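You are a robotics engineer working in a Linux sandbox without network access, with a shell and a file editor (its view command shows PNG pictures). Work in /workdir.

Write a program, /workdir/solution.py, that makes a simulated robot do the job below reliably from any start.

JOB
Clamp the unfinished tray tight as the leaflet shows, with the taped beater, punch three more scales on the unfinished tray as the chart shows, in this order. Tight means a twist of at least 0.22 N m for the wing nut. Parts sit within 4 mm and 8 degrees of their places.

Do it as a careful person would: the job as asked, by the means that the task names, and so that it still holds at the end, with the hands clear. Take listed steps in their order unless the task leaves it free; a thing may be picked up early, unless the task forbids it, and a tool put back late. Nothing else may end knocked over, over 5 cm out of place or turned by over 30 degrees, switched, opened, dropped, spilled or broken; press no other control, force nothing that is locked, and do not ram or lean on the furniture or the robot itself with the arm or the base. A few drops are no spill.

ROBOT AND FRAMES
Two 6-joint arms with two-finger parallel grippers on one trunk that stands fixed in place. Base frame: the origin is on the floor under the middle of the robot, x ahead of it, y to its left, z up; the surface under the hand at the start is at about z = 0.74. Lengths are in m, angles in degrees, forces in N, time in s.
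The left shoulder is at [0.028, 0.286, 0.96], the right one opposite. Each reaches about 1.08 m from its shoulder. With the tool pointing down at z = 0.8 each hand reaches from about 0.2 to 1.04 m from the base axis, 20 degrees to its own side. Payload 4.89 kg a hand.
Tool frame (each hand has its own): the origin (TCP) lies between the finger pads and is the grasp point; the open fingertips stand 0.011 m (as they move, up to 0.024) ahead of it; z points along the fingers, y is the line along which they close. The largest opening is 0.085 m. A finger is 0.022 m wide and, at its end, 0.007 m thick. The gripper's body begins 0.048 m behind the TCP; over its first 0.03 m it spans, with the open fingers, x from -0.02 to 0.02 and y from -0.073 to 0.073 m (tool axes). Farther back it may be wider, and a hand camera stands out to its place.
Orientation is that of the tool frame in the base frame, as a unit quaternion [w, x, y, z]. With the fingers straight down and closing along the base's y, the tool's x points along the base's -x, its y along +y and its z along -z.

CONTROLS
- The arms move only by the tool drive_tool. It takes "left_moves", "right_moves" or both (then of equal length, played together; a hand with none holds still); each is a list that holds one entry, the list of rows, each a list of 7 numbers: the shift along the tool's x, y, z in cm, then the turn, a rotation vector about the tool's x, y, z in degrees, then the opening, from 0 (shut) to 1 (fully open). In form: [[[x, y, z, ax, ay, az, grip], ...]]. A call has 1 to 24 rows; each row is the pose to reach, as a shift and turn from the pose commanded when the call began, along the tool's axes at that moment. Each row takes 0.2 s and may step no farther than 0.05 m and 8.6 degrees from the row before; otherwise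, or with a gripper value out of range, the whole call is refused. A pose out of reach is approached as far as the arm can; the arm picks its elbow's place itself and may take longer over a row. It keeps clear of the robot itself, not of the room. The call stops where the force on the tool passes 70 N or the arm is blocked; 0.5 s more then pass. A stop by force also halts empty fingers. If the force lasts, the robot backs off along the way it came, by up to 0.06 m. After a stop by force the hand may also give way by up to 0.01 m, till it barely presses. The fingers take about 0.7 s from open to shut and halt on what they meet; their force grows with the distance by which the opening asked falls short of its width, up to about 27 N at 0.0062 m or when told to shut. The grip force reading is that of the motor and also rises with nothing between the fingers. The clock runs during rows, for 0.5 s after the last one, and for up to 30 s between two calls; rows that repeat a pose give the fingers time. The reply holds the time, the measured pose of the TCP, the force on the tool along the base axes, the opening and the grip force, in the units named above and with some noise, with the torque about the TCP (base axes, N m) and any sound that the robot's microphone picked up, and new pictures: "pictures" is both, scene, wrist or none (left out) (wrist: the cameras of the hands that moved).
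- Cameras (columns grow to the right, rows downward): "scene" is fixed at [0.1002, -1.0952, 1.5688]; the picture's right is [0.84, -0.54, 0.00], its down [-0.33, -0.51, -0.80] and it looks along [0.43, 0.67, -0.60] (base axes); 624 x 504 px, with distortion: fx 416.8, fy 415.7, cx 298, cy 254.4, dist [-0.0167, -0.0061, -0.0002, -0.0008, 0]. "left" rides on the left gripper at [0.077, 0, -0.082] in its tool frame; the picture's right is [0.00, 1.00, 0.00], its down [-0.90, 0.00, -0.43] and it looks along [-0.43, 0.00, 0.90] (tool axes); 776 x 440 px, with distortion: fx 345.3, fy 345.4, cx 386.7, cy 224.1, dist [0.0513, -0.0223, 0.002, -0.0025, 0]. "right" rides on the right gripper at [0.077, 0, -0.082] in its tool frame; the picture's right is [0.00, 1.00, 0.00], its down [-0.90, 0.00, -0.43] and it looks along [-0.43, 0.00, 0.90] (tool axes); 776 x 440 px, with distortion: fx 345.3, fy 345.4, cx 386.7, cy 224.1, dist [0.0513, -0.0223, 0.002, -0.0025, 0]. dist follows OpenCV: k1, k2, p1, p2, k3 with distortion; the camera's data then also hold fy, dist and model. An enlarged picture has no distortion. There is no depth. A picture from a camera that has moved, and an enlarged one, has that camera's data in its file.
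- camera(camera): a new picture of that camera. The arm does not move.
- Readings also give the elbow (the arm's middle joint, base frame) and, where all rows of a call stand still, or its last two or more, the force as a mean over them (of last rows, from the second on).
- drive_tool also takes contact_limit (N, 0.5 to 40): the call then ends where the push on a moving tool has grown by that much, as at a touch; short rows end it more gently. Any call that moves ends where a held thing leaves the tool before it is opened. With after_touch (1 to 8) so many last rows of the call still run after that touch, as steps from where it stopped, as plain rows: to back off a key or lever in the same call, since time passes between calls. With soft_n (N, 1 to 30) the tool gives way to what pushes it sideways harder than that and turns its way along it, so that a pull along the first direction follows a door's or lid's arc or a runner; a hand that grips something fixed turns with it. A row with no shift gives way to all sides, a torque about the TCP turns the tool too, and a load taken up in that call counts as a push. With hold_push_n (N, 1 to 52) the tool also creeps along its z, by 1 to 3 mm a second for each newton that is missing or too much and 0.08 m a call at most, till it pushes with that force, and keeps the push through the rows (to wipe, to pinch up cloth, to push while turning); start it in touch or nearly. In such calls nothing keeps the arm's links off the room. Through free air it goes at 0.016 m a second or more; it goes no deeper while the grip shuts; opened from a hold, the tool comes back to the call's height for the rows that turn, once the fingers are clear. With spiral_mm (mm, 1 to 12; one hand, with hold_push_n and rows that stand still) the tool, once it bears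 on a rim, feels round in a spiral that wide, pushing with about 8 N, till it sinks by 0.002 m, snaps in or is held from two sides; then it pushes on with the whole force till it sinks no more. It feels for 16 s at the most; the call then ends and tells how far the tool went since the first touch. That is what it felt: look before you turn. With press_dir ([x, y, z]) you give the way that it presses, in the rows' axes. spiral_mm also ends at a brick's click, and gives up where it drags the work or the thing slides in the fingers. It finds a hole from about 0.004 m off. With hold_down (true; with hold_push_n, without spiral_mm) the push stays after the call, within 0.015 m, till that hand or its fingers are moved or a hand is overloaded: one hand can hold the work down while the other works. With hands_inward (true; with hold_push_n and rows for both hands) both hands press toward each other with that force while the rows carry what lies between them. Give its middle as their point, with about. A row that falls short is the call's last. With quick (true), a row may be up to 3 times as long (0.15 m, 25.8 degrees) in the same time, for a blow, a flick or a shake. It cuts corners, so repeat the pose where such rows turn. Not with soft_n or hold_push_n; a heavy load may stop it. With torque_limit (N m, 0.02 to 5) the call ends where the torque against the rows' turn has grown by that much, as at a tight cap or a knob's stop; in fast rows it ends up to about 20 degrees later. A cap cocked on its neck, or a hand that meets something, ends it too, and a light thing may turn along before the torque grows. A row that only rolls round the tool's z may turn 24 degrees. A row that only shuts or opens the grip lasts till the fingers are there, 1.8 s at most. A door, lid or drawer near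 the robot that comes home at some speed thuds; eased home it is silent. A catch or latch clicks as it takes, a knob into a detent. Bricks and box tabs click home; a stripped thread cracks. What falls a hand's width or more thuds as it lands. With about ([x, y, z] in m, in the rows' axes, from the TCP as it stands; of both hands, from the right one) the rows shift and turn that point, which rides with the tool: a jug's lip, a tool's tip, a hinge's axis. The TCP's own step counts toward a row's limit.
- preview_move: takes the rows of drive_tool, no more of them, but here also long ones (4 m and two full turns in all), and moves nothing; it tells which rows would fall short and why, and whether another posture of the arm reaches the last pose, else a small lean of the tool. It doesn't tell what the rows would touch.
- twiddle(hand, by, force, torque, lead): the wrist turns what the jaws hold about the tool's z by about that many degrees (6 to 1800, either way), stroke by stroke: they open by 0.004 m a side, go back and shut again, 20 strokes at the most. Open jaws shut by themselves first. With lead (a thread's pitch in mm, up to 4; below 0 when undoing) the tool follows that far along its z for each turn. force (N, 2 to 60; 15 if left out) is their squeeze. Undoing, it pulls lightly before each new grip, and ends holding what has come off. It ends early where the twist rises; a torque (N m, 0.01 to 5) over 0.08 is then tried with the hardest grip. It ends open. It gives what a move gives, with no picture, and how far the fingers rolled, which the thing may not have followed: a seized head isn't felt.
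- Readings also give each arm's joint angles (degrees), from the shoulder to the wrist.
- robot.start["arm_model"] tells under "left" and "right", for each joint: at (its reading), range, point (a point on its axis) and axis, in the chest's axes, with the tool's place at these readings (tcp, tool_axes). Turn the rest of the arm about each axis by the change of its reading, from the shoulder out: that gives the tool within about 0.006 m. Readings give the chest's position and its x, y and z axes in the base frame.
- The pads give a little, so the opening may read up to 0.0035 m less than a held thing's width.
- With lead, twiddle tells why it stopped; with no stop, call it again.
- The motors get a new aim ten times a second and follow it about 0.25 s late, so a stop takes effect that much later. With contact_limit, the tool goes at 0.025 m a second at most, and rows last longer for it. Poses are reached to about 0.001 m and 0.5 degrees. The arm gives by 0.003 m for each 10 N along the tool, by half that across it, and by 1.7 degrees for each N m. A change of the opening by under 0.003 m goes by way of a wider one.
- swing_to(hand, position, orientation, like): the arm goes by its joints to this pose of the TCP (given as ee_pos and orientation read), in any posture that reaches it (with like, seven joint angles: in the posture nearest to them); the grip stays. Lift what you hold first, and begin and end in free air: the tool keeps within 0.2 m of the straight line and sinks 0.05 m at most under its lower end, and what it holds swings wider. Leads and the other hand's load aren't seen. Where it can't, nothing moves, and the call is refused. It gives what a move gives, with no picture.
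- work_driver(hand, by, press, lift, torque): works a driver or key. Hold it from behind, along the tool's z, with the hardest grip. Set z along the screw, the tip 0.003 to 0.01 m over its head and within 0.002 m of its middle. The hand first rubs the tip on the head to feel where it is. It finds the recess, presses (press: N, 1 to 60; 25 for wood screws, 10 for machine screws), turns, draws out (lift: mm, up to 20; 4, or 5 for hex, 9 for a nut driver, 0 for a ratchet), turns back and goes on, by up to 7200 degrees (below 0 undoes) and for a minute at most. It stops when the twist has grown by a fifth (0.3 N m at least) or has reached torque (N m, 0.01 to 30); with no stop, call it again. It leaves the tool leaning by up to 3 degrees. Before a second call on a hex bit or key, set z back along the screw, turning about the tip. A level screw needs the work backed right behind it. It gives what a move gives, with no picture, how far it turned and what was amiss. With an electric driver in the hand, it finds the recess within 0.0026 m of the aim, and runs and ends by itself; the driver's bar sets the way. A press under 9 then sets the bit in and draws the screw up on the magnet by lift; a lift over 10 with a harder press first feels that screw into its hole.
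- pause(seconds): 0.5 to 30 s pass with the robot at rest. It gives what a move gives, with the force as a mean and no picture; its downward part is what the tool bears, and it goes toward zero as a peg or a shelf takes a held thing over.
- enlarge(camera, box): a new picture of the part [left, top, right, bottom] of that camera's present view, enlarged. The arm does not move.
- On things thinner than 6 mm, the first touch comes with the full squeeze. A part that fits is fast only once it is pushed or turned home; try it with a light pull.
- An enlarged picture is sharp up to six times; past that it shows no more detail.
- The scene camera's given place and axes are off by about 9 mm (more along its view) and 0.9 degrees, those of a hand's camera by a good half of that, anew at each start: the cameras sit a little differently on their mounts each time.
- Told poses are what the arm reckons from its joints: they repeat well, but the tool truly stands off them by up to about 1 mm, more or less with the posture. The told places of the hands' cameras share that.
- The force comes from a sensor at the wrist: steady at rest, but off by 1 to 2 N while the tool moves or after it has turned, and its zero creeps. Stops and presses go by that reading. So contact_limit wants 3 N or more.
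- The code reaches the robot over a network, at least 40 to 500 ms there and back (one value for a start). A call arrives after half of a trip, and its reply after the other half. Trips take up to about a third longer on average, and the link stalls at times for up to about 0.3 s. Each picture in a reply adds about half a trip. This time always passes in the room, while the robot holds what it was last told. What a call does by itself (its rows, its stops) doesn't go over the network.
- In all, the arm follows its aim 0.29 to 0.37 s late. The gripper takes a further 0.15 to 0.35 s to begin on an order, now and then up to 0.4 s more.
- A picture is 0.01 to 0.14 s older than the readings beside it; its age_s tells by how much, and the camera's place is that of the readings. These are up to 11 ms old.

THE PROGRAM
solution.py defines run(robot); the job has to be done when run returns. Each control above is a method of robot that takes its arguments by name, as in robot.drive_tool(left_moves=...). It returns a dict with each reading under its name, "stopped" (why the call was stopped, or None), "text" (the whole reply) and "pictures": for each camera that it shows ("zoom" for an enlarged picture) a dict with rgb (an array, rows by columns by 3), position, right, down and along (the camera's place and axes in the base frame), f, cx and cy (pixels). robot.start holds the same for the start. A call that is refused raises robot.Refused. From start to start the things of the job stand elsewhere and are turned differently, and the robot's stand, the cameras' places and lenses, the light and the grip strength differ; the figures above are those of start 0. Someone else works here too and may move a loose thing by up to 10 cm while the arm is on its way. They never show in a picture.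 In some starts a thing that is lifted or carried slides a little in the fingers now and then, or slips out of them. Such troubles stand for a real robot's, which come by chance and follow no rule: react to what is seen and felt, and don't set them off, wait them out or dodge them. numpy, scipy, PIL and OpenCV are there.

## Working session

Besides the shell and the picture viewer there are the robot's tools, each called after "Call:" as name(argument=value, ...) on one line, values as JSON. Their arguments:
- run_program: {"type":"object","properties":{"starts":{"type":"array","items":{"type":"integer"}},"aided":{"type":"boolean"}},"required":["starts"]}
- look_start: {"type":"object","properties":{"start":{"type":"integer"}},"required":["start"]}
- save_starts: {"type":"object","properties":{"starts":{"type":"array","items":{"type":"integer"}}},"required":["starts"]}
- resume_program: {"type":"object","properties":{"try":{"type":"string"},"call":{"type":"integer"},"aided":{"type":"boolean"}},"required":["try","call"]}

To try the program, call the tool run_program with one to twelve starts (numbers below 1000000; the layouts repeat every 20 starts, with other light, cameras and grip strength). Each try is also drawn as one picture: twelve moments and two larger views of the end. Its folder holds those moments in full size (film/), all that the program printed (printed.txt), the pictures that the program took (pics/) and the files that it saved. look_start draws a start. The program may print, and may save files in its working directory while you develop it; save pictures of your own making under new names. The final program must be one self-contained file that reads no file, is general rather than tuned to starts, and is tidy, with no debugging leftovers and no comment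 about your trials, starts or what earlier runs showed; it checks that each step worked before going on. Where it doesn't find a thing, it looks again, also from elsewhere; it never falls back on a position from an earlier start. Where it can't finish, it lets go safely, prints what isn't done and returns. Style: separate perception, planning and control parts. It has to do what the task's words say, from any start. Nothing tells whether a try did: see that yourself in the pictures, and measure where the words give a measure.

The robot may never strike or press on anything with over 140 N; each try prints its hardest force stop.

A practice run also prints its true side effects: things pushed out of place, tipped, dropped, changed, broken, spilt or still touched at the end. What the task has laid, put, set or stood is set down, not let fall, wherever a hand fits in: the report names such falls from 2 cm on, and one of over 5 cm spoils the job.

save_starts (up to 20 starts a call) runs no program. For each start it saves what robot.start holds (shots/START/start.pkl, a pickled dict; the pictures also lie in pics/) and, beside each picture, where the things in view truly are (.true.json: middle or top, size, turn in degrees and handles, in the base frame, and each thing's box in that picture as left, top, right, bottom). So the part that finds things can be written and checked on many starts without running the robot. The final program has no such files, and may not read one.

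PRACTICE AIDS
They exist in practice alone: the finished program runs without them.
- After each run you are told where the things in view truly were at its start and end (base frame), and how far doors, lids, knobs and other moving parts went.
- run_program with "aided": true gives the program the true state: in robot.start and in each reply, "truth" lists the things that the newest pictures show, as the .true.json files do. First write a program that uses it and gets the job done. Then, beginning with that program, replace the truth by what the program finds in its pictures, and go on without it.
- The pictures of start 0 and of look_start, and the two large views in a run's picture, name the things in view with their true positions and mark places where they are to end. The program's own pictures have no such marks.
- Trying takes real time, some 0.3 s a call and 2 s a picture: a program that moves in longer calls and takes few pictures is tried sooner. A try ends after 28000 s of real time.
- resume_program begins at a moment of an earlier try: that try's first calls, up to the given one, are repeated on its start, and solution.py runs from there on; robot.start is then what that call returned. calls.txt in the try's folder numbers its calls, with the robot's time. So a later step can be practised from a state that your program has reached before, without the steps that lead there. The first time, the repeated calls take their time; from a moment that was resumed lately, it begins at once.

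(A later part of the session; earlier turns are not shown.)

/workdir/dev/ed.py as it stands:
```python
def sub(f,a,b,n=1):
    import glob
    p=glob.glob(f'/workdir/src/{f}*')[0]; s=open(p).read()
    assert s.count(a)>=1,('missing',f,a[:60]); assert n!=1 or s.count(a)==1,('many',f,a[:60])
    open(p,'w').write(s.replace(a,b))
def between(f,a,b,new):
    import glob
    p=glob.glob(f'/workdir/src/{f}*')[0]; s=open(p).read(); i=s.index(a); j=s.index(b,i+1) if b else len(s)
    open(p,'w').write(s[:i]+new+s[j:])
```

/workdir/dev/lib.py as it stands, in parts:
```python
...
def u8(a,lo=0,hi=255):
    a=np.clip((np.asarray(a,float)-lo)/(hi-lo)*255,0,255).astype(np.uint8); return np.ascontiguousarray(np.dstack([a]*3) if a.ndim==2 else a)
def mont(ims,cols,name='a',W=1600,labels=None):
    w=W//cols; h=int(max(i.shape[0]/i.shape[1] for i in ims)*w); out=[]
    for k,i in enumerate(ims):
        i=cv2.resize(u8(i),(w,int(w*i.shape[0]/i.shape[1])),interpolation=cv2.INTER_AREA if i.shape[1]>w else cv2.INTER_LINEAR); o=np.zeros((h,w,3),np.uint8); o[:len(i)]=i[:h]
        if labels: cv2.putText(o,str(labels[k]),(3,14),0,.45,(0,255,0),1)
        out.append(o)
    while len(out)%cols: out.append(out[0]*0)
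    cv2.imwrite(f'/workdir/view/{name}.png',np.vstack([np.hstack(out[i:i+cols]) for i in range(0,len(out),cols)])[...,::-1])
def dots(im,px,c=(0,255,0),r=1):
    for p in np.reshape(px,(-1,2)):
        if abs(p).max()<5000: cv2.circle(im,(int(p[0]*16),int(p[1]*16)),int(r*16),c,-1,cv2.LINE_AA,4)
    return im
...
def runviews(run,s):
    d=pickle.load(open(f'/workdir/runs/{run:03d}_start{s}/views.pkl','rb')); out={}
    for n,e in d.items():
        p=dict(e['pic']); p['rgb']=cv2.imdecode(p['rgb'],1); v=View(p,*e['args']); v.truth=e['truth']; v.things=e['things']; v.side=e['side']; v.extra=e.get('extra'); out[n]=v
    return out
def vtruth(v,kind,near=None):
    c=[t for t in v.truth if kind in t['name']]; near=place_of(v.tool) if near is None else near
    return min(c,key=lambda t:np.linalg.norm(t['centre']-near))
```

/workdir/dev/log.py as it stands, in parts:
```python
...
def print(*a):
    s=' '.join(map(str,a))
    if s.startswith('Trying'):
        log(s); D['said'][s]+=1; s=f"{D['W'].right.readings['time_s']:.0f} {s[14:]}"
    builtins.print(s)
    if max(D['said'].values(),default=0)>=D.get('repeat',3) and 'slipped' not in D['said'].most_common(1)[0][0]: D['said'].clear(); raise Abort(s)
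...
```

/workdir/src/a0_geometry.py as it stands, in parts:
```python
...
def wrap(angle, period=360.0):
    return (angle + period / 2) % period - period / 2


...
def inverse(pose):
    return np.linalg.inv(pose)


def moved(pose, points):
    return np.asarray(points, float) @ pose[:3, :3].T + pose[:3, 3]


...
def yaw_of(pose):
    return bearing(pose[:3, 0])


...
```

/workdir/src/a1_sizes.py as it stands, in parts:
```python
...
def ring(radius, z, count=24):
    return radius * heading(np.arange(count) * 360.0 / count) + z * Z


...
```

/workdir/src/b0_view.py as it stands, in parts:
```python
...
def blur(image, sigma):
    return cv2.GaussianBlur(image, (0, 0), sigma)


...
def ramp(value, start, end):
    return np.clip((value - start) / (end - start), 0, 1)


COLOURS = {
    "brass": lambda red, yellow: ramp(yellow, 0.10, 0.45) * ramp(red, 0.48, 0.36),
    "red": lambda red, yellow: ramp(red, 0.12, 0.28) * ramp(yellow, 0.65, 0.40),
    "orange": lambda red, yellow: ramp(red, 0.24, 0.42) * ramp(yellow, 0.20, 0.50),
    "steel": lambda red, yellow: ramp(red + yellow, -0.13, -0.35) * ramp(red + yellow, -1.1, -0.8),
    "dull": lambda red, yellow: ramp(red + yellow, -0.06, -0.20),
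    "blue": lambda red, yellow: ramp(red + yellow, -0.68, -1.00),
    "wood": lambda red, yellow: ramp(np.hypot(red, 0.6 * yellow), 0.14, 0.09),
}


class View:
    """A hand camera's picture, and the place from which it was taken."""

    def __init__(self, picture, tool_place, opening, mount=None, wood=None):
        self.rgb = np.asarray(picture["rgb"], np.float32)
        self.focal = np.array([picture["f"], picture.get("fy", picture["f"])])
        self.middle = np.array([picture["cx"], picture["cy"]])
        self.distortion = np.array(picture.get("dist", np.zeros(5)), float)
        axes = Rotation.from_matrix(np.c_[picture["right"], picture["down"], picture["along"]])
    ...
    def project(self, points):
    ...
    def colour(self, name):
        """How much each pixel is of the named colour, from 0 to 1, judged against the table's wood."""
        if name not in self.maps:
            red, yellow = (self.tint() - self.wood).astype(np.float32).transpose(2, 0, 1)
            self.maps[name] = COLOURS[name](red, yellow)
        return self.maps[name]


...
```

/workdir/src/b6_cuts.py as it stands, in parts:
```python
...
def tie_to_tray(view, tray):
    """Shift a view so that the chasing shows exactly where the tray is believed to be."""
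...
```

```bash
cd /workdir/dev; export OMP_NUM_THREADS=1; cat > t14.py <<'E'
from lib import *
S=[0,1,2,4,5,6,7,9,11,13,14,15]
A={}
for s in S:
    V=runviews(44,s)
    for n,v in V.items():
        if v.extra: A[(s,n)]=v
import collections
print(collections.Counter((k[0],tuple(v.extra)) for k,v in A.items()))
for v in A.values(): v.rgb=v.rgb.astype(np.uint8)
pickle.dump({k:v.__dict__ for k,v in A.items()},open('/workdir/dev/pv44.pkl','wb'))
E
python t14.py; cat >> lib.py <<'E'

def loadpv(f='pv44.pkl'):
    out={}
    for k,d in pickle.load(open('/workdir/dev/'+f,'rb')).items():
        v=View.__new__(View); v.__dict__.update(d); v.rgb=v.rgb.astype(np.float32); out[k]=v
    return out
E
cat > t15.py <<'E'
from lib import *
A=loadpv(); ims=[];L=[]; seen=set()
for k,v in A.items():
    if 'slot' in v.extra and k[0] not in seen:
        seen.add(k[0]); ims.append(v.rgb[:,200:580]); L.append(k)
mont(ims,5,labels=L)
E
python t15.py; cat ../dev/x2.py; grep -h ' punch [0-9]' ../runs/044_start11/log.txt | cut -c1-170 | head -12
```

```text
Counter({(9, ('holder', 'width', 'slot')): 16, (11, ('holder', 'width', 'slot')): 15, (14, ('holder', 'width', 'slot')): 11, (13, ('holder', 'width', 'slot')): 7, (15, ('holder', 'width', 'slot')): 7, (9, ('cut',)): 6, (2, ('holder', 'width', 'slot')): 5, (6, ('holder', 'width', 'slot')): 5, (7, ('holder', 'width', 'slot')): 5, (11, ('cut',)): 3, (0, ('spin',)): 2, (2, ('spin',)): 2, (5, ('spin',)): 2, (6, ('spin',)): 2, (7, ('spin',)): 2, (11, ('spin',)): 2, (13, ('spin',)): 2, (14, ('cut',)): 1})
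def spins(w,p,ks):
    L=w.left
    for k in ks:
        p.twist_punch(FREE_SIDE+45*k); p.punch.pose=p.punch.pose@turn(Z,-45*k); p.take_punch()
        for h in(0,.06):
            if h: L.move(raised(L.pose,h))
            L.view(place_of(p.punch.pose)+.014*Z,.022); D['views'][D['n']]['extra']=dict(spin=k); log('spin',D['n'],k)
        p.stand_punch_back(); p.punch.pose=p.punch.pose@turn(Z,45*k)
def experiment(robot):
    key=int(round(robot.start['left_ee_pos'][2]*1e4))+int(round(robot.start['right_ee_pos'][2]*1e4))
    w=Worker(robot); w.persist(look_over,w,tries=3); A=actions(w)
    try: spins(w,A[8].__self__,[key%8])
    except Trouble as e: print('spin',e); w.free_hands()
    for a in A: a()
    w.stand_back(); print('DONE')
  98.2  confirm 36 punch 0.64 (639.6,-69.3,748.0 y0.1 t0.0) err[0.6 0.7 0. ] yaw0.1 tilt 0.0/2 
 116.5  confirm 45 punch 0.80 (639.9,-69.5,748.0 y-44.7 t0.4) err[ 0.8 -1.2 -0. ] yaw45.3 tilt 0.4/3 
 138.3  confirm 59 punch 0.80 (639.8,-69.1,748.0 y-44.9 t0.0) err[-0.2 -0.1  0. ] yaw45.1 tilt 0.0/1 
 706.0  confirm 305 punch 0.72 (640.8,-68.5,748.0 y-89.9 t0.0) err[0.8 0.5 0. ] yaw0.1 tilt 0.0/1 
 722.6  confirm 314 punch 0.77 (640.1,-69.1,748.0 y-44.7 t0.2) err[ 0.3 -0.9  0. ] yaw0.3 tilt 0.2/2 
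 746.7  punch 327 0.11 off [-0.9  0.7 -0.1] moved [-0.8  0.3 -0.4] tie [-0.1 -0.3] err[ 1.5  0.2 -0.1] yaw0.7 tilt 0.9/2 F [ 0.  -0.1  2.3]
 752.2  punch 332 0.11 off [ 0.1  0.6 -0.1] moved [-0.2 -0.1  0.2] tie [-0.1 -0.3] err[ 1.   0.4 -0.1] yaw0.8 tilt 0.3/1 F [-0.4  0.5  3.1]
 765.5  punch 339 0.13 off [ 0.2  0.8 -0. ] moved [0.5 0.1 0. ] tie [-0.2 -0.1] err[ 1.   0.4 -0. ] yaw0.8 tilt 0.2/1 F [-0.2  0.3  3.4]
 779.0  punch 346 0.14 off [ 0.1  1.  -0. ] moved [-0.  -0.  -0.1] tie [0.1 0. ] err[ 1.2  0.4 -0. ] yaw0.8 tilt 0.2/1 F [-0.4  0.5  3.6]
 786.5  punch 351 0.13 off [ 0.1 -0.2 -0. ] moved [ 0.3 -0.3 -0.1] tie [ 0.1 -0. ] err[ 0.6  0.4 -0. ] yaw0.8 tilt 0.4/2 F [-0.4  0.4  3.1]
 812.6  punch 366 0.15 off [-0.3  0.2  0.1] moved [-0.4  0.   0.3] tie [ 0.1 -0.1] err[0.9 0.3 0.1] yaw0.4 tilt 0.1/2 F [-0.7  0.3  2.7]
 826.1  punch 373 0.12 off [-1.1 -0.4 -0.1] moved [-0.3  0.9 -0.5] tie [-0.1 -0.1] err[ 1.2  0.2 -0.1] yaw0.1 tilt 0.4/1 F [-0.3  0.1  4. ]
```

View /workdir/view/a.png

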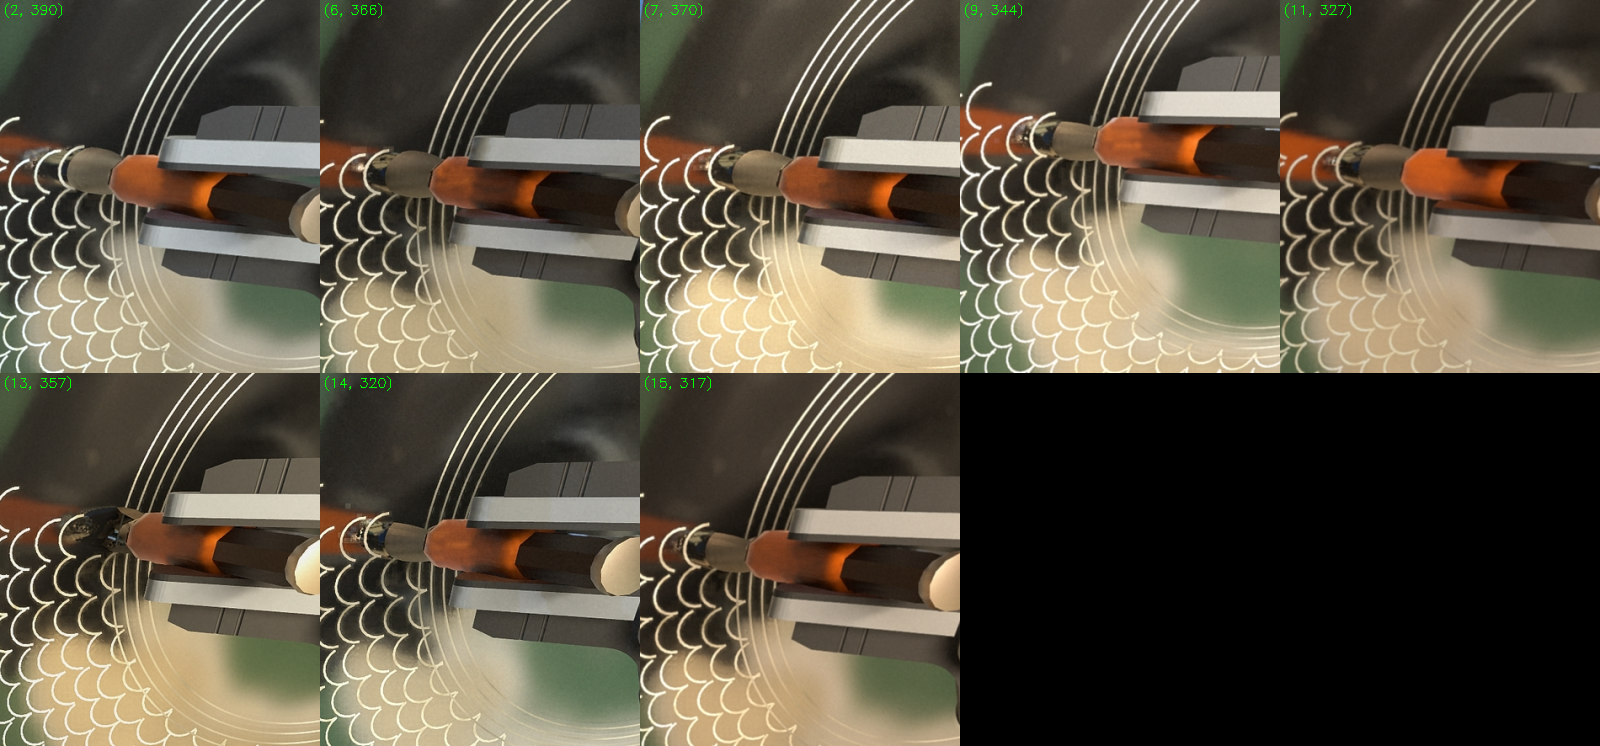

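```bash
cd /workdir/dev; export OMP_NUM_THREADS=1; cat > t15.py <<'E'
from lib import *
A=loadpv(); ims=[];L=[]
for k,v in A.items():
    if 'spin' in v.extra:
        ims.append(v.rgb[:,240:540]); t=vtruth(v,'punch'); p=[p for n,p in v.things if n=='punch'][0]; L.append((k,round(wrap(t['yaw']-yaw_of(p)))))
for k,v in A.items():
    if 'cut' in v.extra and k[0] in(11,14) and len(ims)<16: ims.append(v.rgb[:,240:540]); L.append(k)
mont(ims,8,labels=L)
E
python t15.py
```

```text
(no output)
```

View /workdir/view/a.png

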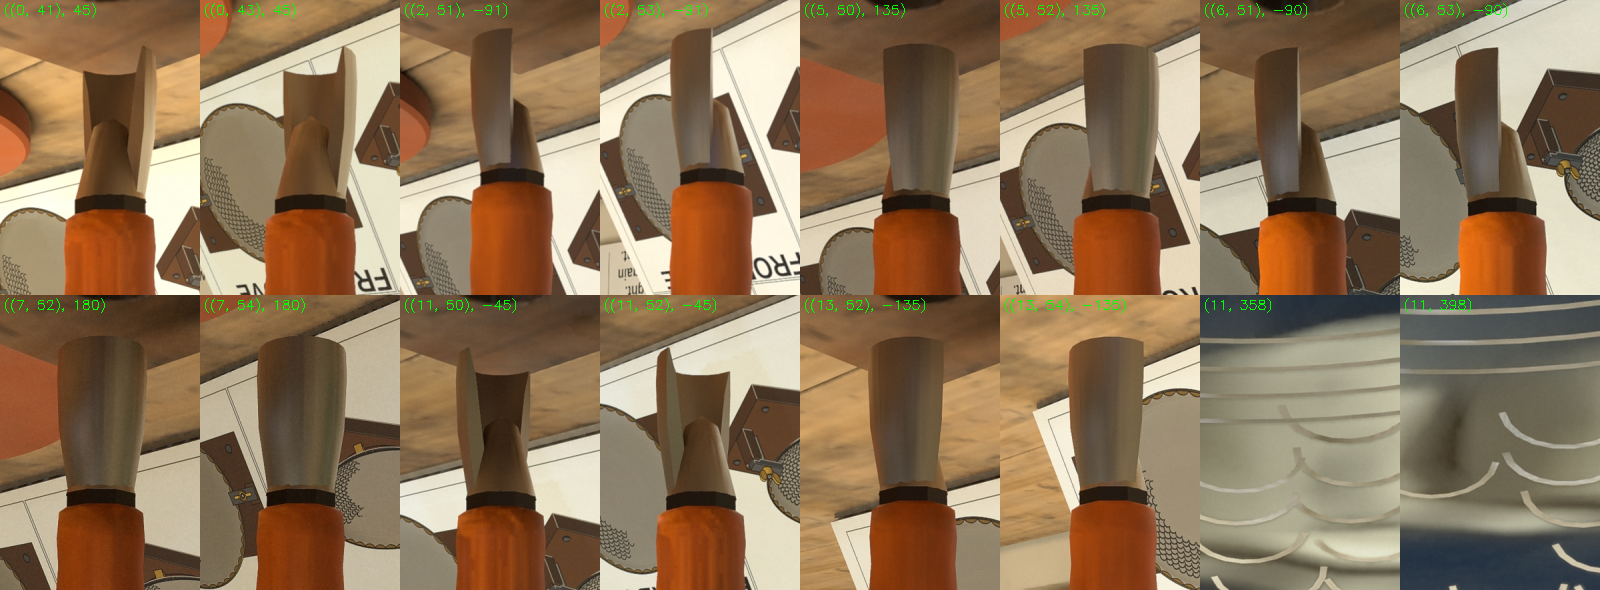

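```bash
cd /workdir; cat src/b3_find.py src/b4_bench.py
```

```text
# ---- Finding things -------------------------------------------------------------------

NO_SPIN = np.array([1, 1, 1, 1, 1, 0])


def colour_map(views, colour, points):
    """The mean of a colour at the grid's points, over the views that show each."""
    total, count = 0.0, 0.0
    for view in views:
        pixels = view.project(points)
        clear = sample(view.clear, pixels)
        total, count = total + clear * sample(view.colour(colour), pixels), count + clear
    return total / np.maximum(count, 1)


def outline_kernel(solids, cell):
    """A filter that answers to colour just inside the solids' outline from above, and none outside."""
    half = int(max(np.abs(corners[:, :2]).max() for corners in solids) / cell) + 6
    body = np.zeros((2 * half + 1,) * 2, np.float32)
    for corners in solids:
        fill_hull(body, corners[:, :2] / cell + half, 1)
    disc = cv2.getStructuringElement(cv2.MORPH_ELLIPSE, (7, 7))
    inner, outer = body - cv2.erode(body, disc), cv2.dilate(body, disc) - body
    return inner / inner.sum() - outer / outer.sum()


def guesses(kind, views, region, ground, vacant):
    """Rough poses, each way that the thing can lie, at which its main colour has the right outline."""
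    grid, shape = Grid(*region, 0.002), SHAPES[kind]
    colour, heights = shape.solids[0][1], ground(grid.xy)
    for rest in RESTS.get(kind, [UPRIGHT]):
        solids = [moved(rest, corners) for corners, cue in shape.solids if cue == colour]
        middle = np.vstack(solids).mean(0)
        evidence = colour_map(views, colour, grid.points(heights + middle[2]))
        size = np.linalg.norm(np.vstack(solids) - middle, axis=1).max()
        yaws = [0] if kind in ROUND else np.arange(0, 180, 0.35 / size)
        answers = np.array([cv2.filter2D(evidence, -1, outline_kernel(
            [moved(turn(Z, yaw), corners - middle) for corners in solids], grid.cell),
            borderType=cv2.BORDER_CONSTANT) for yaw in yaws])
        peaks = answers.max(0)
        peaks[peaks > 0.06] *= vacant(grid.points(heights + middle[2])[peaks > 0.06])
        enough = max(0.061, 0.4 * peaks.max())
        for _ in range(8):
            _, peak, _, (column, row) = cv2.minMaxLoc(peaks)
            if peak < enough:
                break
            cv2.circle(peaks, (column, row), 14, 0, -1)
            yaw = yaws[answers[:, row, column].argmax()]
            place = shift(grid.xy[row, column], heights[row, column])
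            yield [place @ turn(Z, yaw + extra) @ shift(-middle[:2], 0) @ rest
                   for extra in ([0] if kind in ROUND else range(0, 360, 45))]


def best_views(views, kind, pose, count=6):
    """The views that show the most of a thing, the most steeply."""
    points = moved(pose, np.vstack([corners for corners, _ in SHAPES[kind].solids]))
    merits = [view.shows(points) * unit(place_of(view.pose) - place_of(pose))[2] for view in views]
    return [views[k] for k in np.argsort(merits)[::-1][:count] if merits[k] >= 0.5 * max(merits)]


def flat_ground(xy):
    return np.full(xy.shape[:-1], TABLE)


def find(kind, views, region=BENCH, ground=flat_ground, vacant=lambda points: True):
    """All places where such a thing may rest level on the ground: (likeness, pose), the best first."""
    shape, found = SHAPES[kind], []
    for poses in guesses(kind, views, region, ground, vacant):
        chosen = best_views(views, kind, poses[0])
        fitted = [fit(shape, pose, chosen[:3], (0.012, 0.006, 0.003)) for pose in poses]
        found += [(likeness(shape, pose, chosen), pose) for pose in fitted]
    kept = []
    for score, pose in sorted(found, key=lambda entry: -entry[0]):
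        if all(level_gap(middle_of(kind, pose), middle_of(kind, other)) > 0.024 for _, other in kept):
            kept.append((score, pose))
    return kept


def middle_of(kind, pose):
    corners = np.vstack([corners for corners, _ in SHAPES[kind].solids])
    return moved(pose, (corners.min(0) + corners.max(0)) / 2)


def line_map(view, point):
    """Thin bright lines, such as the chased ones near this point, from 0 to 1."""
    width = max(0.0005 / view.pixel_size(point), 0.8)
    level = np.log(view.rgb.mean(2) + 25)
    return np.clip(25 * (blur(level, width) - blur(level, 2.2 * width)), 0, 1) * view.clear


def field_scores(pose, views, turns):
    """How well the field of scales lies on bright lines, with the tray turned by each of these angles."""
    points = np.array([moved(pose @ turn(Z, angle), np.vstack(FIELD)) for angle in turns])
    hits, seen = 0.0, 30.0
    for view in views:
        pixels = view.project(points)
        hits = hits + sample(line_map(view, place_of(pose)), pixels).sum(1)
        seen = seen + sample(view.clear, pixels).sum(1)
    return hits / seen


def settle_tray(pose, views, freedom=LEVEL):
    """From a pose that is nearly right: how clearly the field of scales fits, and the pose where it does."""
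    pose = fit(SHAPES["chasing"], pose, views, (0.0015, 0.001), freedom)
    score, *beside = field_scores(pose, views, (0, -3, -2, 2, 3))
    return float((score - np.mean(beside)) / (np.mean(beside) + 0.15)), pose


def fit_tray(pose, views, freedom=LEVEL, turn_range=180):
    """The same from a rough pose: by the rim first, then by the rings, then by the field."""
    pose = fit(SHAPES["tray"], pose, views, (0.012, 0.006, 0.004, 0.003), freedom * NO_SPIN)
    pose = fit(SHAPES["rings"], pose, views, (0.0015,), LEVEL * NO_SPIN)
    turns = np.arange(-turn_range, turn_range, 0.5)
    return settle_tray(pose @ turn(Z, turns[field_scores(pose, views, turns).argmax()]), views, freedom)


def map_table(views, grid):
    """Where the table top is, and where something that is not wood hides it in every view."""
    wood, seen = np.zeros((2, *grid.xy.shape[:2]), bool)
    for view in views:
        pixels = view.project(grid.points(TABLE))
        clear = sample(view.clear, pixels) > 0.99
        wood |= clear & (sample(blur(view.colour("wood"), 1.5), pixels) > 0.6)
        seen |= clear
    mostly = blur(colour_map(views, "wood", grid.points(TABLE)), 1.0) > 0.7
    mostly = cv2.morphologyEx(mostly.astype(np.uint8), cv2.MORPH_OPEN, np.ones((5, 5)))
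    top = np.zeros(wood.shape, np.uint8)
    fill_hull(top, max(cv2.findContours(mostly, cv2.RETR_EXTERNAL, cv2.CHAIN_APPROX_SIMPLE)[0],
                       key=cv2.contourArea)[:, 0], 1)
    return top > 0, seen & ~wood


# ---- What is known of the bench -------------------------------------------------------

BULKS = {"pad": (PAD_OUTER, PAD_OUTER, PAD_TOP), "tray": (TRAY_RADIUS, TRAY_RADIUS, TRAY_TOP),
         "strap": (*STRAP_HALF, STRAP_TOP), "nut": (NUT_SPAN / 2, 0.0105, NUT_TOP),
         "beater": (*BEATER_HALF, BEATER_TOP), "punch": (SLEEVE_RADIUS, SLEEVE_RADIUS, PUNCH_LENGTH)}
CARD_HEIGHT = 0.28


def lattice(spans, counts):
    return box(*[np.linspace(*span, count) for span, count in zip(spans, counts)])


def as_balls(points):
    return np.c_[points, np.zeros(len(points))]


def moved_balls(pose, balls):
    return np.c_[moved(pose, balls[:, :3]), balls[:, 3]]


class Thing:
    """A loose thing: where it was at first, and where it was last seen."""

    def __init__(self, kind, pose):
        self.kind, self.home, self.pose = kind, pose, pose
        self.held = self.handled = self.lost = False
        half_x, half_y, height = BULKS[kind]
        if kind in ROUND:
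            self.skin = lathe(*itertools.product(np.linspace(0.02, half_x, 8), (0, height)), count=40)
        else:
            self.skin = lattice(((-half_x, half_x), (-half_y, half_y), (0, height)), (15, 3, 5))

    def middle(self):
        return moved(self.pose, BULKS[self.kind][2] / 2 * Z)

    def is_standing(self):
        return self.kind == "punch" and tilt_of(self.pose) < 20


class Bench:
    """What is known of the bench: the table, the board with its fittings, the loose things, the wall."""

    def __init__(self, board, grid, top):
        self.board, self.grid = board, grid
        self.studs = [board @ shift(0, side * STUD_Y, STUD_TOP) for side in (1, -1)]
        self.block = None
        self.things = []
        self.other_arm = np.zeros((0, 4))
        self.inland = cv2.distanceTransform(np.pad(top, 1).astype(np.uint8), cv2.DIST_L2, 5)[1:-1, 1:-1]
        self.fronts = np.full(len(top), grid.xy[0, -1, 0])

    def all(self, kind):
        return [thing for thing in self.things if thing.kind == kind]

    def one(self, kind):
        return self.all(kind)[0]

    def after(self, changes):
        """The bench as it will be once these things are at other poses (None: in the hand)."""
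        future = copy.copy(self)
        future.things = [thing for thing in self.things if thing not in changes]
        future.things += [Thing(thing.kind, pose) for thing, pose in changes.items() if pose is not None]
        return future

    def with_arm(self, balls):
        """The bench with the other arm over it."""
        crowded = copy.copy(self)
        crowded.other_arm = balls
        return crowded

    def from_edge(self, points):
        """How far these points are inside the table's edge."""
        return map_coordinates(self.inland.T, self.grid.cells(np.atleast_2d(points)).T, order=1) * self.grid.cell

    def note_tall_things(self, hidden):
        """Behind the board, whatever hides the table and is not a known thing is a card or the wall."""
        points = self.grid.points(TABLE + 0.005).reshape(-1, 3)
        unknown = (self.gaps(points) > 0.03) & (points[:, 0] > self.board[0, 3] + 0.2)
        tall = cv2.morphologyEx((hidden & unknown.reshape(hidden.shape)).astype(np.uint8),
                                cv2.MORPH_OPEN, np.ones((5, 5)))
        on_table = self.inland.max(1) * self.grid.cell > 0.04
        fronts = np.where(tall > 0, self.grid.xy[..., 0], self.fronts[:, None]).min(1)
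        wall = np.percentile(fronts[on_table], 60)
        self.fronts = minimum_filter1d(np.where(on_table, np.minimum(fronts, wall), wall), 9)

    def front(self, y):
        return np.interp(y, self.grid.xy[:, 0, 1], self.fronts)

    def blocks(self, without=()):
        """All that stands on the table: (pose, half length, half width, height, form)."""
        blocks = [(self.board, *BOARD_HALF, BOARD_TOP, "box")]
        blocks += [(self.board @ turn(Z, angle) @ shift(0.102, 0, 0), 0.008, 0.008, BOARD_TOP + 0.016, "box")
                   for angle in (45, 135, 225, 315)]
        for side in (1, -1):
            blocks += [(self.board @ shift(0, side * STUD_Y, 0), 0.008, 0.008, STUD_TOP, "post"),
                       (self.board @ shift(0, side * HEEL_Y, 0), 0.019, 0.011, HEEL_TOP, "box")]
        if self.block is not None:
            blocks.append((self.block, BLOCK_HALF, BLOCK_HALF, BLOCK_TOP, "box"))
        return blocks + [(thing.pose, *BULKS[thing.kind], thing.kind)
                         for thing in self.things if not thing.held and thing not in without]

    def gaps(self, points, without=(), height_gain=1.0):
        """Each point's distance from the nearest thing on the table, below zero inside one."""
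        least = np.full(len(points), np.inf)
        for pose, half_x, half_y, top, form in self.blocks(without):
            x, y, z = ((points - pose[:3, 3]) @ pose[:3, :3]).T
            sides, bottom = (abs(x) - half_x, abs(y) - half_y), 0.0
            if form in ("post", "pad", "tray"):
                radius = np.hypot(x, y)
                sides = radius - half_x, (PAD_INNER if form == "pad" else -1.0) - radius
                if form == "tray":
                    top = tray_height(radius + 0.006)
                    bottom = tray_height(radius) - tray_height(0)
            beyond = np.array([*sides, np.maximum(z - top, bottom - z) * height_gain])
            outside = np.sqrt((np.maximum(beyond, 0) ** 2).sum(0))
            least = np.minimum(least, outside + np.minimum(beyond.max(0), 0))
        return least

    def room(self, balls, without=()):
        """The least room round these balls. Heights are sure, so room under a point counts fourfold."""
        (x, y, z), radii = balls[:, :3].T, balls[:, 3]
        gain = np.where(radii > 0, 1.0, 4.0)
        card = np.maximum(self.front(y) - x, z - TABLE - CARD_HEIGHT)
        arm = (cdist(balls[:, :3], self.other_arm[:, :3]) - self.other_arm[:, 3]).min(1, initial=np.inf)
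        rooms = [(z - TABLE) * gain, card, self.fronts.max() - x, arm, self.gaps(balls[:, :3], without, gain)]
        return float((np.min(rooms, 0) - radii).min())

    def vacant(self, points, without=()):
        """Which of these points are over the table and in no known thing."""
        flat = [thing for thing in self.things if thing.kind in ROUND or thing.lost]
        return ((points[:, 2] > self.ground(points[:, :2], without)) & (self.from_edge(points) > 0)
                & (self.gaps(points, (*flat, *without)) > 0) & (points[:, 0] < self.front(points[:, 1])))

    def ground(self, xy, without=()):
        """The height of what a thing would lie on at these places."""
        points = np.concatenate([xy, np.zeros_like(xy[..., :1])], -1)
        on_board = (abs(moved(inverse(self.board), points)[..., :2]) < BOARD_HALF).all(-1)
        heights = TABLE + BOARD_TOP * on_board
        for thing in self.things:
            if thing.kind in ROUND and not thing.held and thing not in without:
                radius = np.linalg.norm(xy - thing.pose[:2, 3], axis=-1)
                inner, top = (0, tray_height(radius)) if thing.kind == "tray" else (PAD_INNER, PAD_TOP)
                covered = (radius >= inner) & (radius < BULKS[thing.kind][0])
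                heights = np.maximum(heights, covered * (thing.pose[2, 3] + top))
        return heights
```

```bash
cd /workdir; ls src; cat src/c2_plan.py
```

```text
a0_geometry.py
a1_sizes.py
b0_view.py
b1_fit.py
b2_shapes.py
b3_find.py
b4_bench.py
b5_read.py
b6_cuts.py
c0_kin.py
c2_plan.py
d0_hand.py
d1_skills.py
d2_clamp.py
d3_punch.py
d9_job.py
# ---- Routes ---------------------------------------------------------------------------

TRAVEL_ROOM = 0.02


def hand_balls(opening):
    """Fingers, camera, plug and wrist as points and balls (x, y, z, radius) in the tool's frame."""
    half, tip = opening / 2, tip_reach(opening)
    stations = (-0.07, tip - 0.047, tip - 0.006, tip)
    points = [lattice(((0.03, 0.093), (-0.013, 0.013), (-0.108, -0.082)), (6, 3, 3)),
              lattice(((-0.055, -0.03), (-0.02, 0.02), (-0.11, -0.07)), (3, 4, 4)), ring(0.0375, -0.085)]
    for z in tip - np.array([0, 6, 11, 17, 23, 29, 38, 47, 57, 68, 80, 92, 110]) / 1000:
        wide = np.interp(z, stations, (0.02, 0.0145, 0.011, 0.011))
        outer = np.interp(z, stations, (0.063 + 0.22 * half, half + 0.0315, half + 0.0135, half + 0.008))
        finger = lattice(((-wide, wide), (half if z > -0.046 else 0.007, outer), (z, z)), (4, 5, 1))
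        points += [finger, finger * [1, -1, 1]]
    return np.vstack([as_balls(np.vstack(points)), (0, 0, -0.12, 0.0375)])


def arm_bulk(arm, pose, load):
    """An arm with its hand and load as a few balls, for the other arm to keep clear of."""
    hand = np.array([(0, 0, 0, 0.035), (0, 0, -0.035, 0.045), (0, 0, -0.08, 0.06), (0.077, 0, -0.09, 0.025)])
    held = [as_balls(moved(load.pose, load.skin[::7]))] if load else []
    return np.vstack([arm.balls(pose), (*arm.base, 0.08), moved_balls(pose, hand), *held])


def room_at(bench, arm, pose, balls, without=(), sink=0.0):
    """The least room round the arm and these balls of the tool; below zero if the pose is out of reach."""
    if arm.slack(pose) < 0:
        return -1.0
    placed = moved_balls(pose, balls)
    whole = np.vstack([placed, arm.balls(pose)]) - [0, 0, sink, 0]
    return min(bench.room(whole, without), arm.own_room(pose, placed[::4]))


def plan_route(bench, arm, start, goal, balls, centre=0 * Z):
    """Way points to the goal: up, across at the lowest height that is clear, and down. None if none."""
    def clear(poses):
        return all(room_at(bench, arm, pose, balls, sink=0.015) > TRAVEL_ROOM for pose in poses)

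    def detour(ends, outward, straighten):
        poses = arm.glide(*ends, centre=centre)
        middle = poses[(len(poses) - 1) // 2]
        if straighten:
            middle = hand_pose(place_of(middle), arm.attitude(middle)[2])
        return [ends[0], shift(outward * heading(bearing(place_of(middle) - arm.base))) @ middle, ends[1]]

    lowest = min(start[2, 3], goal[2, 3])
    for straighten, outward in itertools.product((False,) if centre.any() else (False, True), (0, 0.1, 0.2, -0.1)):
        for level in np.arange(lowest, max(lowest + 0.1, TABLE + 0.42), 0.025):
            way = [raised(end, max(0.0, level - end[2, 3])) for end in (start, goal)]
            if not clear(way):
                continue
            way = detour(way, outward, straighten) if outward or straighten else way
            poses = [pose for a, b in zip(way, way[1:]) for pose in arm.glide(a, b, 0.025, centre)]
            if min(map(arm.slack, poses)) >= 0 and clear(poses[::4]) and clear(poses):
                return way + [goal]
    return None


# ---- Grasps ---------------------------------------------------------------------------

Grasp = namedtuple("Grasp", "pose width opening cost give", defaults=(0, 0.006))
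SMALL = ("strap", "nut", "punch")

# Pinches as (point, closing axis, width): those to work with, and makeshift ones to lay a thing aside.
PINCHES = {
    "pad": [(0.066 * way + PAD_TOP / 2 * Z, way, 0.051) for way in heading(np.arange(0.0, 360, 45))],
    "strap": [(STRAP_TOP / 2 * Z, Y, 0.024)],
    "nut": [(0.021 * Z, X, 0.0455)],
    "beater": [(BEATER_TOP / 2 * Z - 0.02 * X, Y, 0.047)],
    "punch": [(0.058 * Z, Y, 0.0122)],
}
MAKESHIFTS = {
    "strap": [(STRAP_TOP / 2 * Z, X, 0.066)] + [(STRAP_TOP / 2 * Z + x * X, Y, 0.024) for x in (-0.024, 0.024)],
    "nut": [(0.027 * Z + x * X, Y, 0.0056) for x in (-0.021, 0.021)] + [(0.008 * Z, Y, 0.019)],
    "beater": [(BEATER_TOP / 2 * Z + x * X, unit(Y + slope * Z), 0.047 + 0.02 * abs(slope))
               for x in (0.02, -0.01, 0.05) for slope in (0, -0.25, 0.25)]
              + [(BEATER_TOP / 2 * Z + 0.02 * X, Z, 0.030)],
}
HANDY_YAWS = {"beater": (-45, 0, 45), "tray": (-135, -90)}


def pinch_pose(point, closing, lean, width, floor):
    """The tool pose that pinches this point from above, with the fingertips just off the floor."""
    along = moved(turn(closing, lean), unit(closing * closing[2] - Z))
    pose = np.eye(4)
    pose[:3, :3] = np.c_[np.cross(closing, along), closing, along]
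    corner = 0.011 * abs(pose[2, 0]) + width / 2 * abs(closing[2])
    depth = min(0.015, (point[2] - floor - 0.0025 - corner) / -along[2])
    return shift(point + (depth - tip_reach(width)) * along) @ pose


def grasps(thing, makeshift=False):
    """The ways to take hold of a thing as it lies, each with the tool's pose in the thing's frame."""
    if thing.kind == "tray":
        for angle, roll in itertools.product(np.arange(0.0, 360, 10), (90, -90)):
            rim = hand_pose(0.150 * heading(angle) + 0.036 * Z, angle + 180, 58) @ turn(Z, roll)
            yield Grasp(rim @ shift(0, 0, 0.0125), 0.006, 0.017)
        return
    floor = moved(thing.pose, thing.skin)[:, 2].min()
    most = 30 if makeshift else 10 if thing.kind == "beater" else 20
    leans = range(-most, most + 1, 10) if tilt_of(thing.pose) < 20 else range(-60, 61, 5)
    pinches = [(*pinch, 0) for pinch in PINCHES[thing.kind]]
    pinches += [(*pinch, 5) for pinch in MAKESHIFTS.get(thing.kind, ()) if makeshift]
    for (point, axis, width, cost), flip in itertools.product(pinches, (1, -1)):
        closing = flip * thing.pose[:3, :3] @ axis
        if abs(closing[2]) > 0.7 or (thing.kind == "beater" and flip < 0 and not makeshift):
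            continue
        for lean in leans:
            pose = inverse(thing.pose) @ pinch_pose(moved(thing.pose, point), closing, lean, width, floor)
            yield Grasp(pose, width, min(width + 0.018, FULL_OPENING), cost)
            yield Grasp(pose, width, width + 0.008, cost + 2)
    if makeshift and thing.kind in SMALL:
        yield from loose_grasps(thing, floor)


def loose_grasps(thing, floor):
    """Grasps from any side, for a small part in a tight place. It turns as the fingers shut on it."""
    for closing, lean in itertools.product(heading(np.arange(0.0, 360, 15)), (0, 20, 35, 50, 62)):
        span = min(np.ptp(moved(thing.pose, thing.skin) @ closing), FULL_OPENING)
        pose = inverse(thing.pose) @ pinch_pose(thing.middle(), closing, lean, 0.012, floor)
        if span + 0.008 <= FULL_OPENING:
            yield Grasp(pose, span, span + 0.008, 15, span)


def backed(pose, distance):
    """A grasp drawn back out of its grip, as nearly upward as the fingers allow."""
    closing = pose[:3, 1]
    return shift(distance * unit(Z - closing * closing[2])) @ pose


def strain(arm, pose):
    """How awkward a pose is for the arm: much lean, a wound wrist, joints near their limits."""
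    slack = min(arm.slack(pose), arm.slack(raised(backed(pose, 0.05), 0.05)))
    if slack < 1:
        return np.inf
    return (180 - tilt_of(pose)) / 10 + max(0.0, 20 - slack) / 6 + abs(arm.posture(pose)[0][5]) / 120


def lane(pose):
    """The way from a grasp to free air."""
    poses = [backed(pose, distance) for distance in (0, 0.015, 0.03, 0.055)]
    return poses + [raised(poses[-1], 0.025), raised(poses[-1], 0.05)]


def lane_room(bench, arm, grasp, place, thing):
    """The least room round the open hand on its lane, with the thing at this place."""
    least, balls = np.inf, hand_balls(grasp.opening)
    for pose in lane(place @ grasp.pose):
        least = min(least, room_at(bench, arm, pose, balls, (thing,)))
        if least < 0:
            break
    return least


def comes_free(bench, thing, grasp):
    """Whether a small part that is drawn out along the lane gets past all that is over it."""
    skin = moved_balls(inverse(grasp.pose), as_balls(thing.skin))
    return all(bench.room(moved_balls(pose, skin), (thing,)) > 0.001 for pose in lane(thing.pose @ grasp.pose)[3:])


def plan_transfer(bench, arm, thing, goals, makeshift=False):
    """The easiest grasp that serves to take a thing and to set it at one of the goals: (grasp, goal)."""
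    options, rooms = [], {}

    def room(grasp, place):
        if (id(grasp), id(place)) not in rooms:
            rooms[id(grasp), id(place)] = lane_room(bench, arm, grasp, place, thing)
        return rooms[id(grasp), id(place)]

    for grasp in list(grasps(thing, makeshift)):
        cost = grasp.cost + strain(arm, thing.pose @ grasp.pose)
        if cost < np.inf and room(grasp, thing.pose) > 0:
            if thing.kind not in SMALL or comes_free(bench, thing, grasp):
                options += [(cost + strain(arm, goal @ grasp.pose) + apart(thing.pose, goal)[1] / 180, grasp, goal)
                            for goal in goals]
    options = sorted((option for option in options if option[0] < np.inf), key=lambda option: option[0])
    for wanted, extra_cost in ((0.008, 4), (0.004, np.inf), (0.0015, np.inf if makeshift else 0)):
        for cost, grasp, goal in options:
            if cost - options[0][0] < extra_cost and room(grasp, thing.pose) > wanted < room(grasp, goal):
                if plan_carry(bench, arm, thing, grasp, goal):
                    return grasp, goal
                rooms[id(grasp), id(goal)] = -1.0
    return None


def loaded_balls(thing, hold, width):
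    return np.vstack([hand_balls(width), as_balls(moved(hold, thing.skin))])


def plan_carry(bench, arm, thing, grasp, goal):
    hold = inverse(grasp.pose)
    return plan_route(bench.after({thing: None}), arm, thing.pose @ grasp.pose, goal @ grasp.pose,
                      loaded_balls(thing, hold, grasp.width), place_of(hold))


def any_yaw(pose, step=30):
    return [pose @ turn(Z, yaw) for yaw in range(0, 360, step)]


def free_spots(benches, thing):
    """Places on the table near a thing that have room all round it on each of these benches."""
    spots = Grid(*BENCH, 0.03).points(TABLE).reshape(-1, 3)
    size = BULKS[thing.kind][0]
    free = benches[0].from_edge(spots) > size + 0.04
    for bench, height in itertools.product(benches, (0.005, 0.06)):
        free &= bench.gaps(spots + height * Z, (thing,)) > size + 0.045
        free &= spots[:, 0] < bench.fronts.min() - size - 0.06
    return [shift(spot) for spot in sorted(spots[free], key=lambda spot: level_gap(spot, thing.middle()))]


def aside_goals(benches, thing, upright):
    """Poses on free spots of the table for a thing, either set upright or lying as it does."""
    lying = np.eye(4) if upright else shift(-thing.middle()) @ thing.pose
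    lying = raised(lying, -moved(lying, thing.skin)[:, 2].min())
    yaws = HANDY_YAWS[thing.kind] if upright and thing.kind in HANDY_YAWS else range(0, 360, 45)
    return [spot @ turn(Z, yaw) @ lying for spot in free_spots(benches, thing)[:27:13] for yaw in yaws]


def dumping_poses(bench, thing, tool):
    """Tool poses that bring a held thing's middle onto free spots of the table. The punch is laid flat."""
    tips = [turn(tool[:3, 1], angle) for angle in ((90, -90) if thing.is_standing() else (0,))]
    tool = max((tip @ shift(-thing.middle()) @ tool for tip in tips), key=tilt_of)
    return [spot @ turn(Z, yaw) @ tool for spot in free_spots([bench], thing)[::7] for yaw in (0, -50, 50, -100, 100)]


def spots_near(bench, thing, pose):
    """This place on the table and places up to 3 cm beside it, as far as they are free."""
    spots = [pose @ shift(0, offset, 0) for offset in (0, 0.01, -0.01, 0.02, -0.02, 0.03, -0.03)]
    return [spot for spot in spots if bench.from_edge(place_of(spot))[0] > 0.015
            and bench.gaps(moved(spot, thing.skin), (thing,)).min() > -0.003]


def entry_height(bench, thing, goal):
    """How far over its goal a thing is still well clear of all that it has to pass on its way down."""
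    skin = moved_balls(goal, as_balls(thing.skin))
    heights = np.arange(0.008, 0.2, 0.003)
    return next((height for height in heights if bench.room(skin + [0, 0, height, 0], (thing,)) > 0.02), 0.2)


def viewpoints(target, distance, yaw):
    """Tool poses from which the hand's camera looks at the target from about this side."""
    for extra, pitch in itertools.product((0, 25, -25), (25, 10, 40, -10)):
        yield hand_pose(target, yaw + extra, pitch - 25.5) @ shift(-moved(CAMERA, distance * Z))


def search_places(bench, thing):
    """Where to look for a lost thing: under its last known place, then over the rest of the table."""
    last = np.r_[thing.middle()[:2], TABLE]
    places = Grid(bench.board[:2, 3] - (0.08, 0.9), bench.board[:2, 3] + (0.3, 0.3), 0.28).points(TABLE)
    return [last] + sorted((place for place in places.reshape(-1, 3) if bench.from_edge(place)[0] > 0.05),
                           key=lambda place: level_gap(place, last))
```

```bash
cd /workdir/dev; export OMP_NUM_THREADS=1; cat > e.py <<'E'
from ed import *
between('b0','COLOURS = {','class View','''COLOURS = {
    "brass": lambda red, yellow, light: ramp(yellow, 0.10, 0.45) * ramp(red, 0.48, 0.36),
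    "red": lambda red, yellow, light: ramp(red, 0.12, 0.28) * ramp(yellow, 0.65, 0.40),
    "orange": lambda red, yellow, light: ramp(light * red, 18, 40) * ramp(yellow - 1.7 * red, 0.40, 0.20),
    "steel": lambda red, yellow, light: ramp(red + yellow, -0.13, -0.35) * ramp(red + yellow, -1.1, -0.8),
    "dull": lambda red, yellow, light: ramp(red + yellow, -0.06, -0.20),
    "blue": lambda red, yellow, light: ramp(red + yellow, -0.68, -1.00),
    "wood": lambda red, yellow, light: ramp(np.hypot(red, 0.6 * yellow), 0.14, 0.09),
    "black": lambda red, yellow, light: ramp(light, 130, 50),
}


''')
sub('b0','COLOURS[name](red, yellow)','COLOURS[name](red, yellow, blur(self.rgb[..., 0], 0.9))')
E
python e.py; cat > t15.py <<'E'
from lib import *
A=loadpv(); ims=[];L=[]
for k in [(11,332),(6,366),(14,320),(9,344)]:
    v=A[k]; tray=[p for n,p in v.things if n=='tray'][0]; tie_to_tray(v,tray); sl=v.extra['slot']
    im=u8(cv2.resize(v.rgb,None,fx=2,fy=2,interpolation=cv2.INTER_CUBIC))
    for r,z in((.0064,0),(.0058,.025),(.0058,.0685),(.0057,.096)): dots(im,2*v.project(moved(sl,ring(r,z)))+.5)
    ims.append(im[200:700,350:1350]); L.append((k,(1000*moved(inverse(sl),vtruth(v,'punch')['centre'])).round(1)))
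print(vtruth(v,'punch'))
mont(ims,2,labels=L)
E
python t15.py
```

```text
{'name': 'orange punch', 'centre': [0.512, -0.2, 0.843], 'size': [0.013, 0.013, 0.096], 'yaw': -78.0, 'tilt': 1, 'foot_top_z': [0.795, 0.891]}
```

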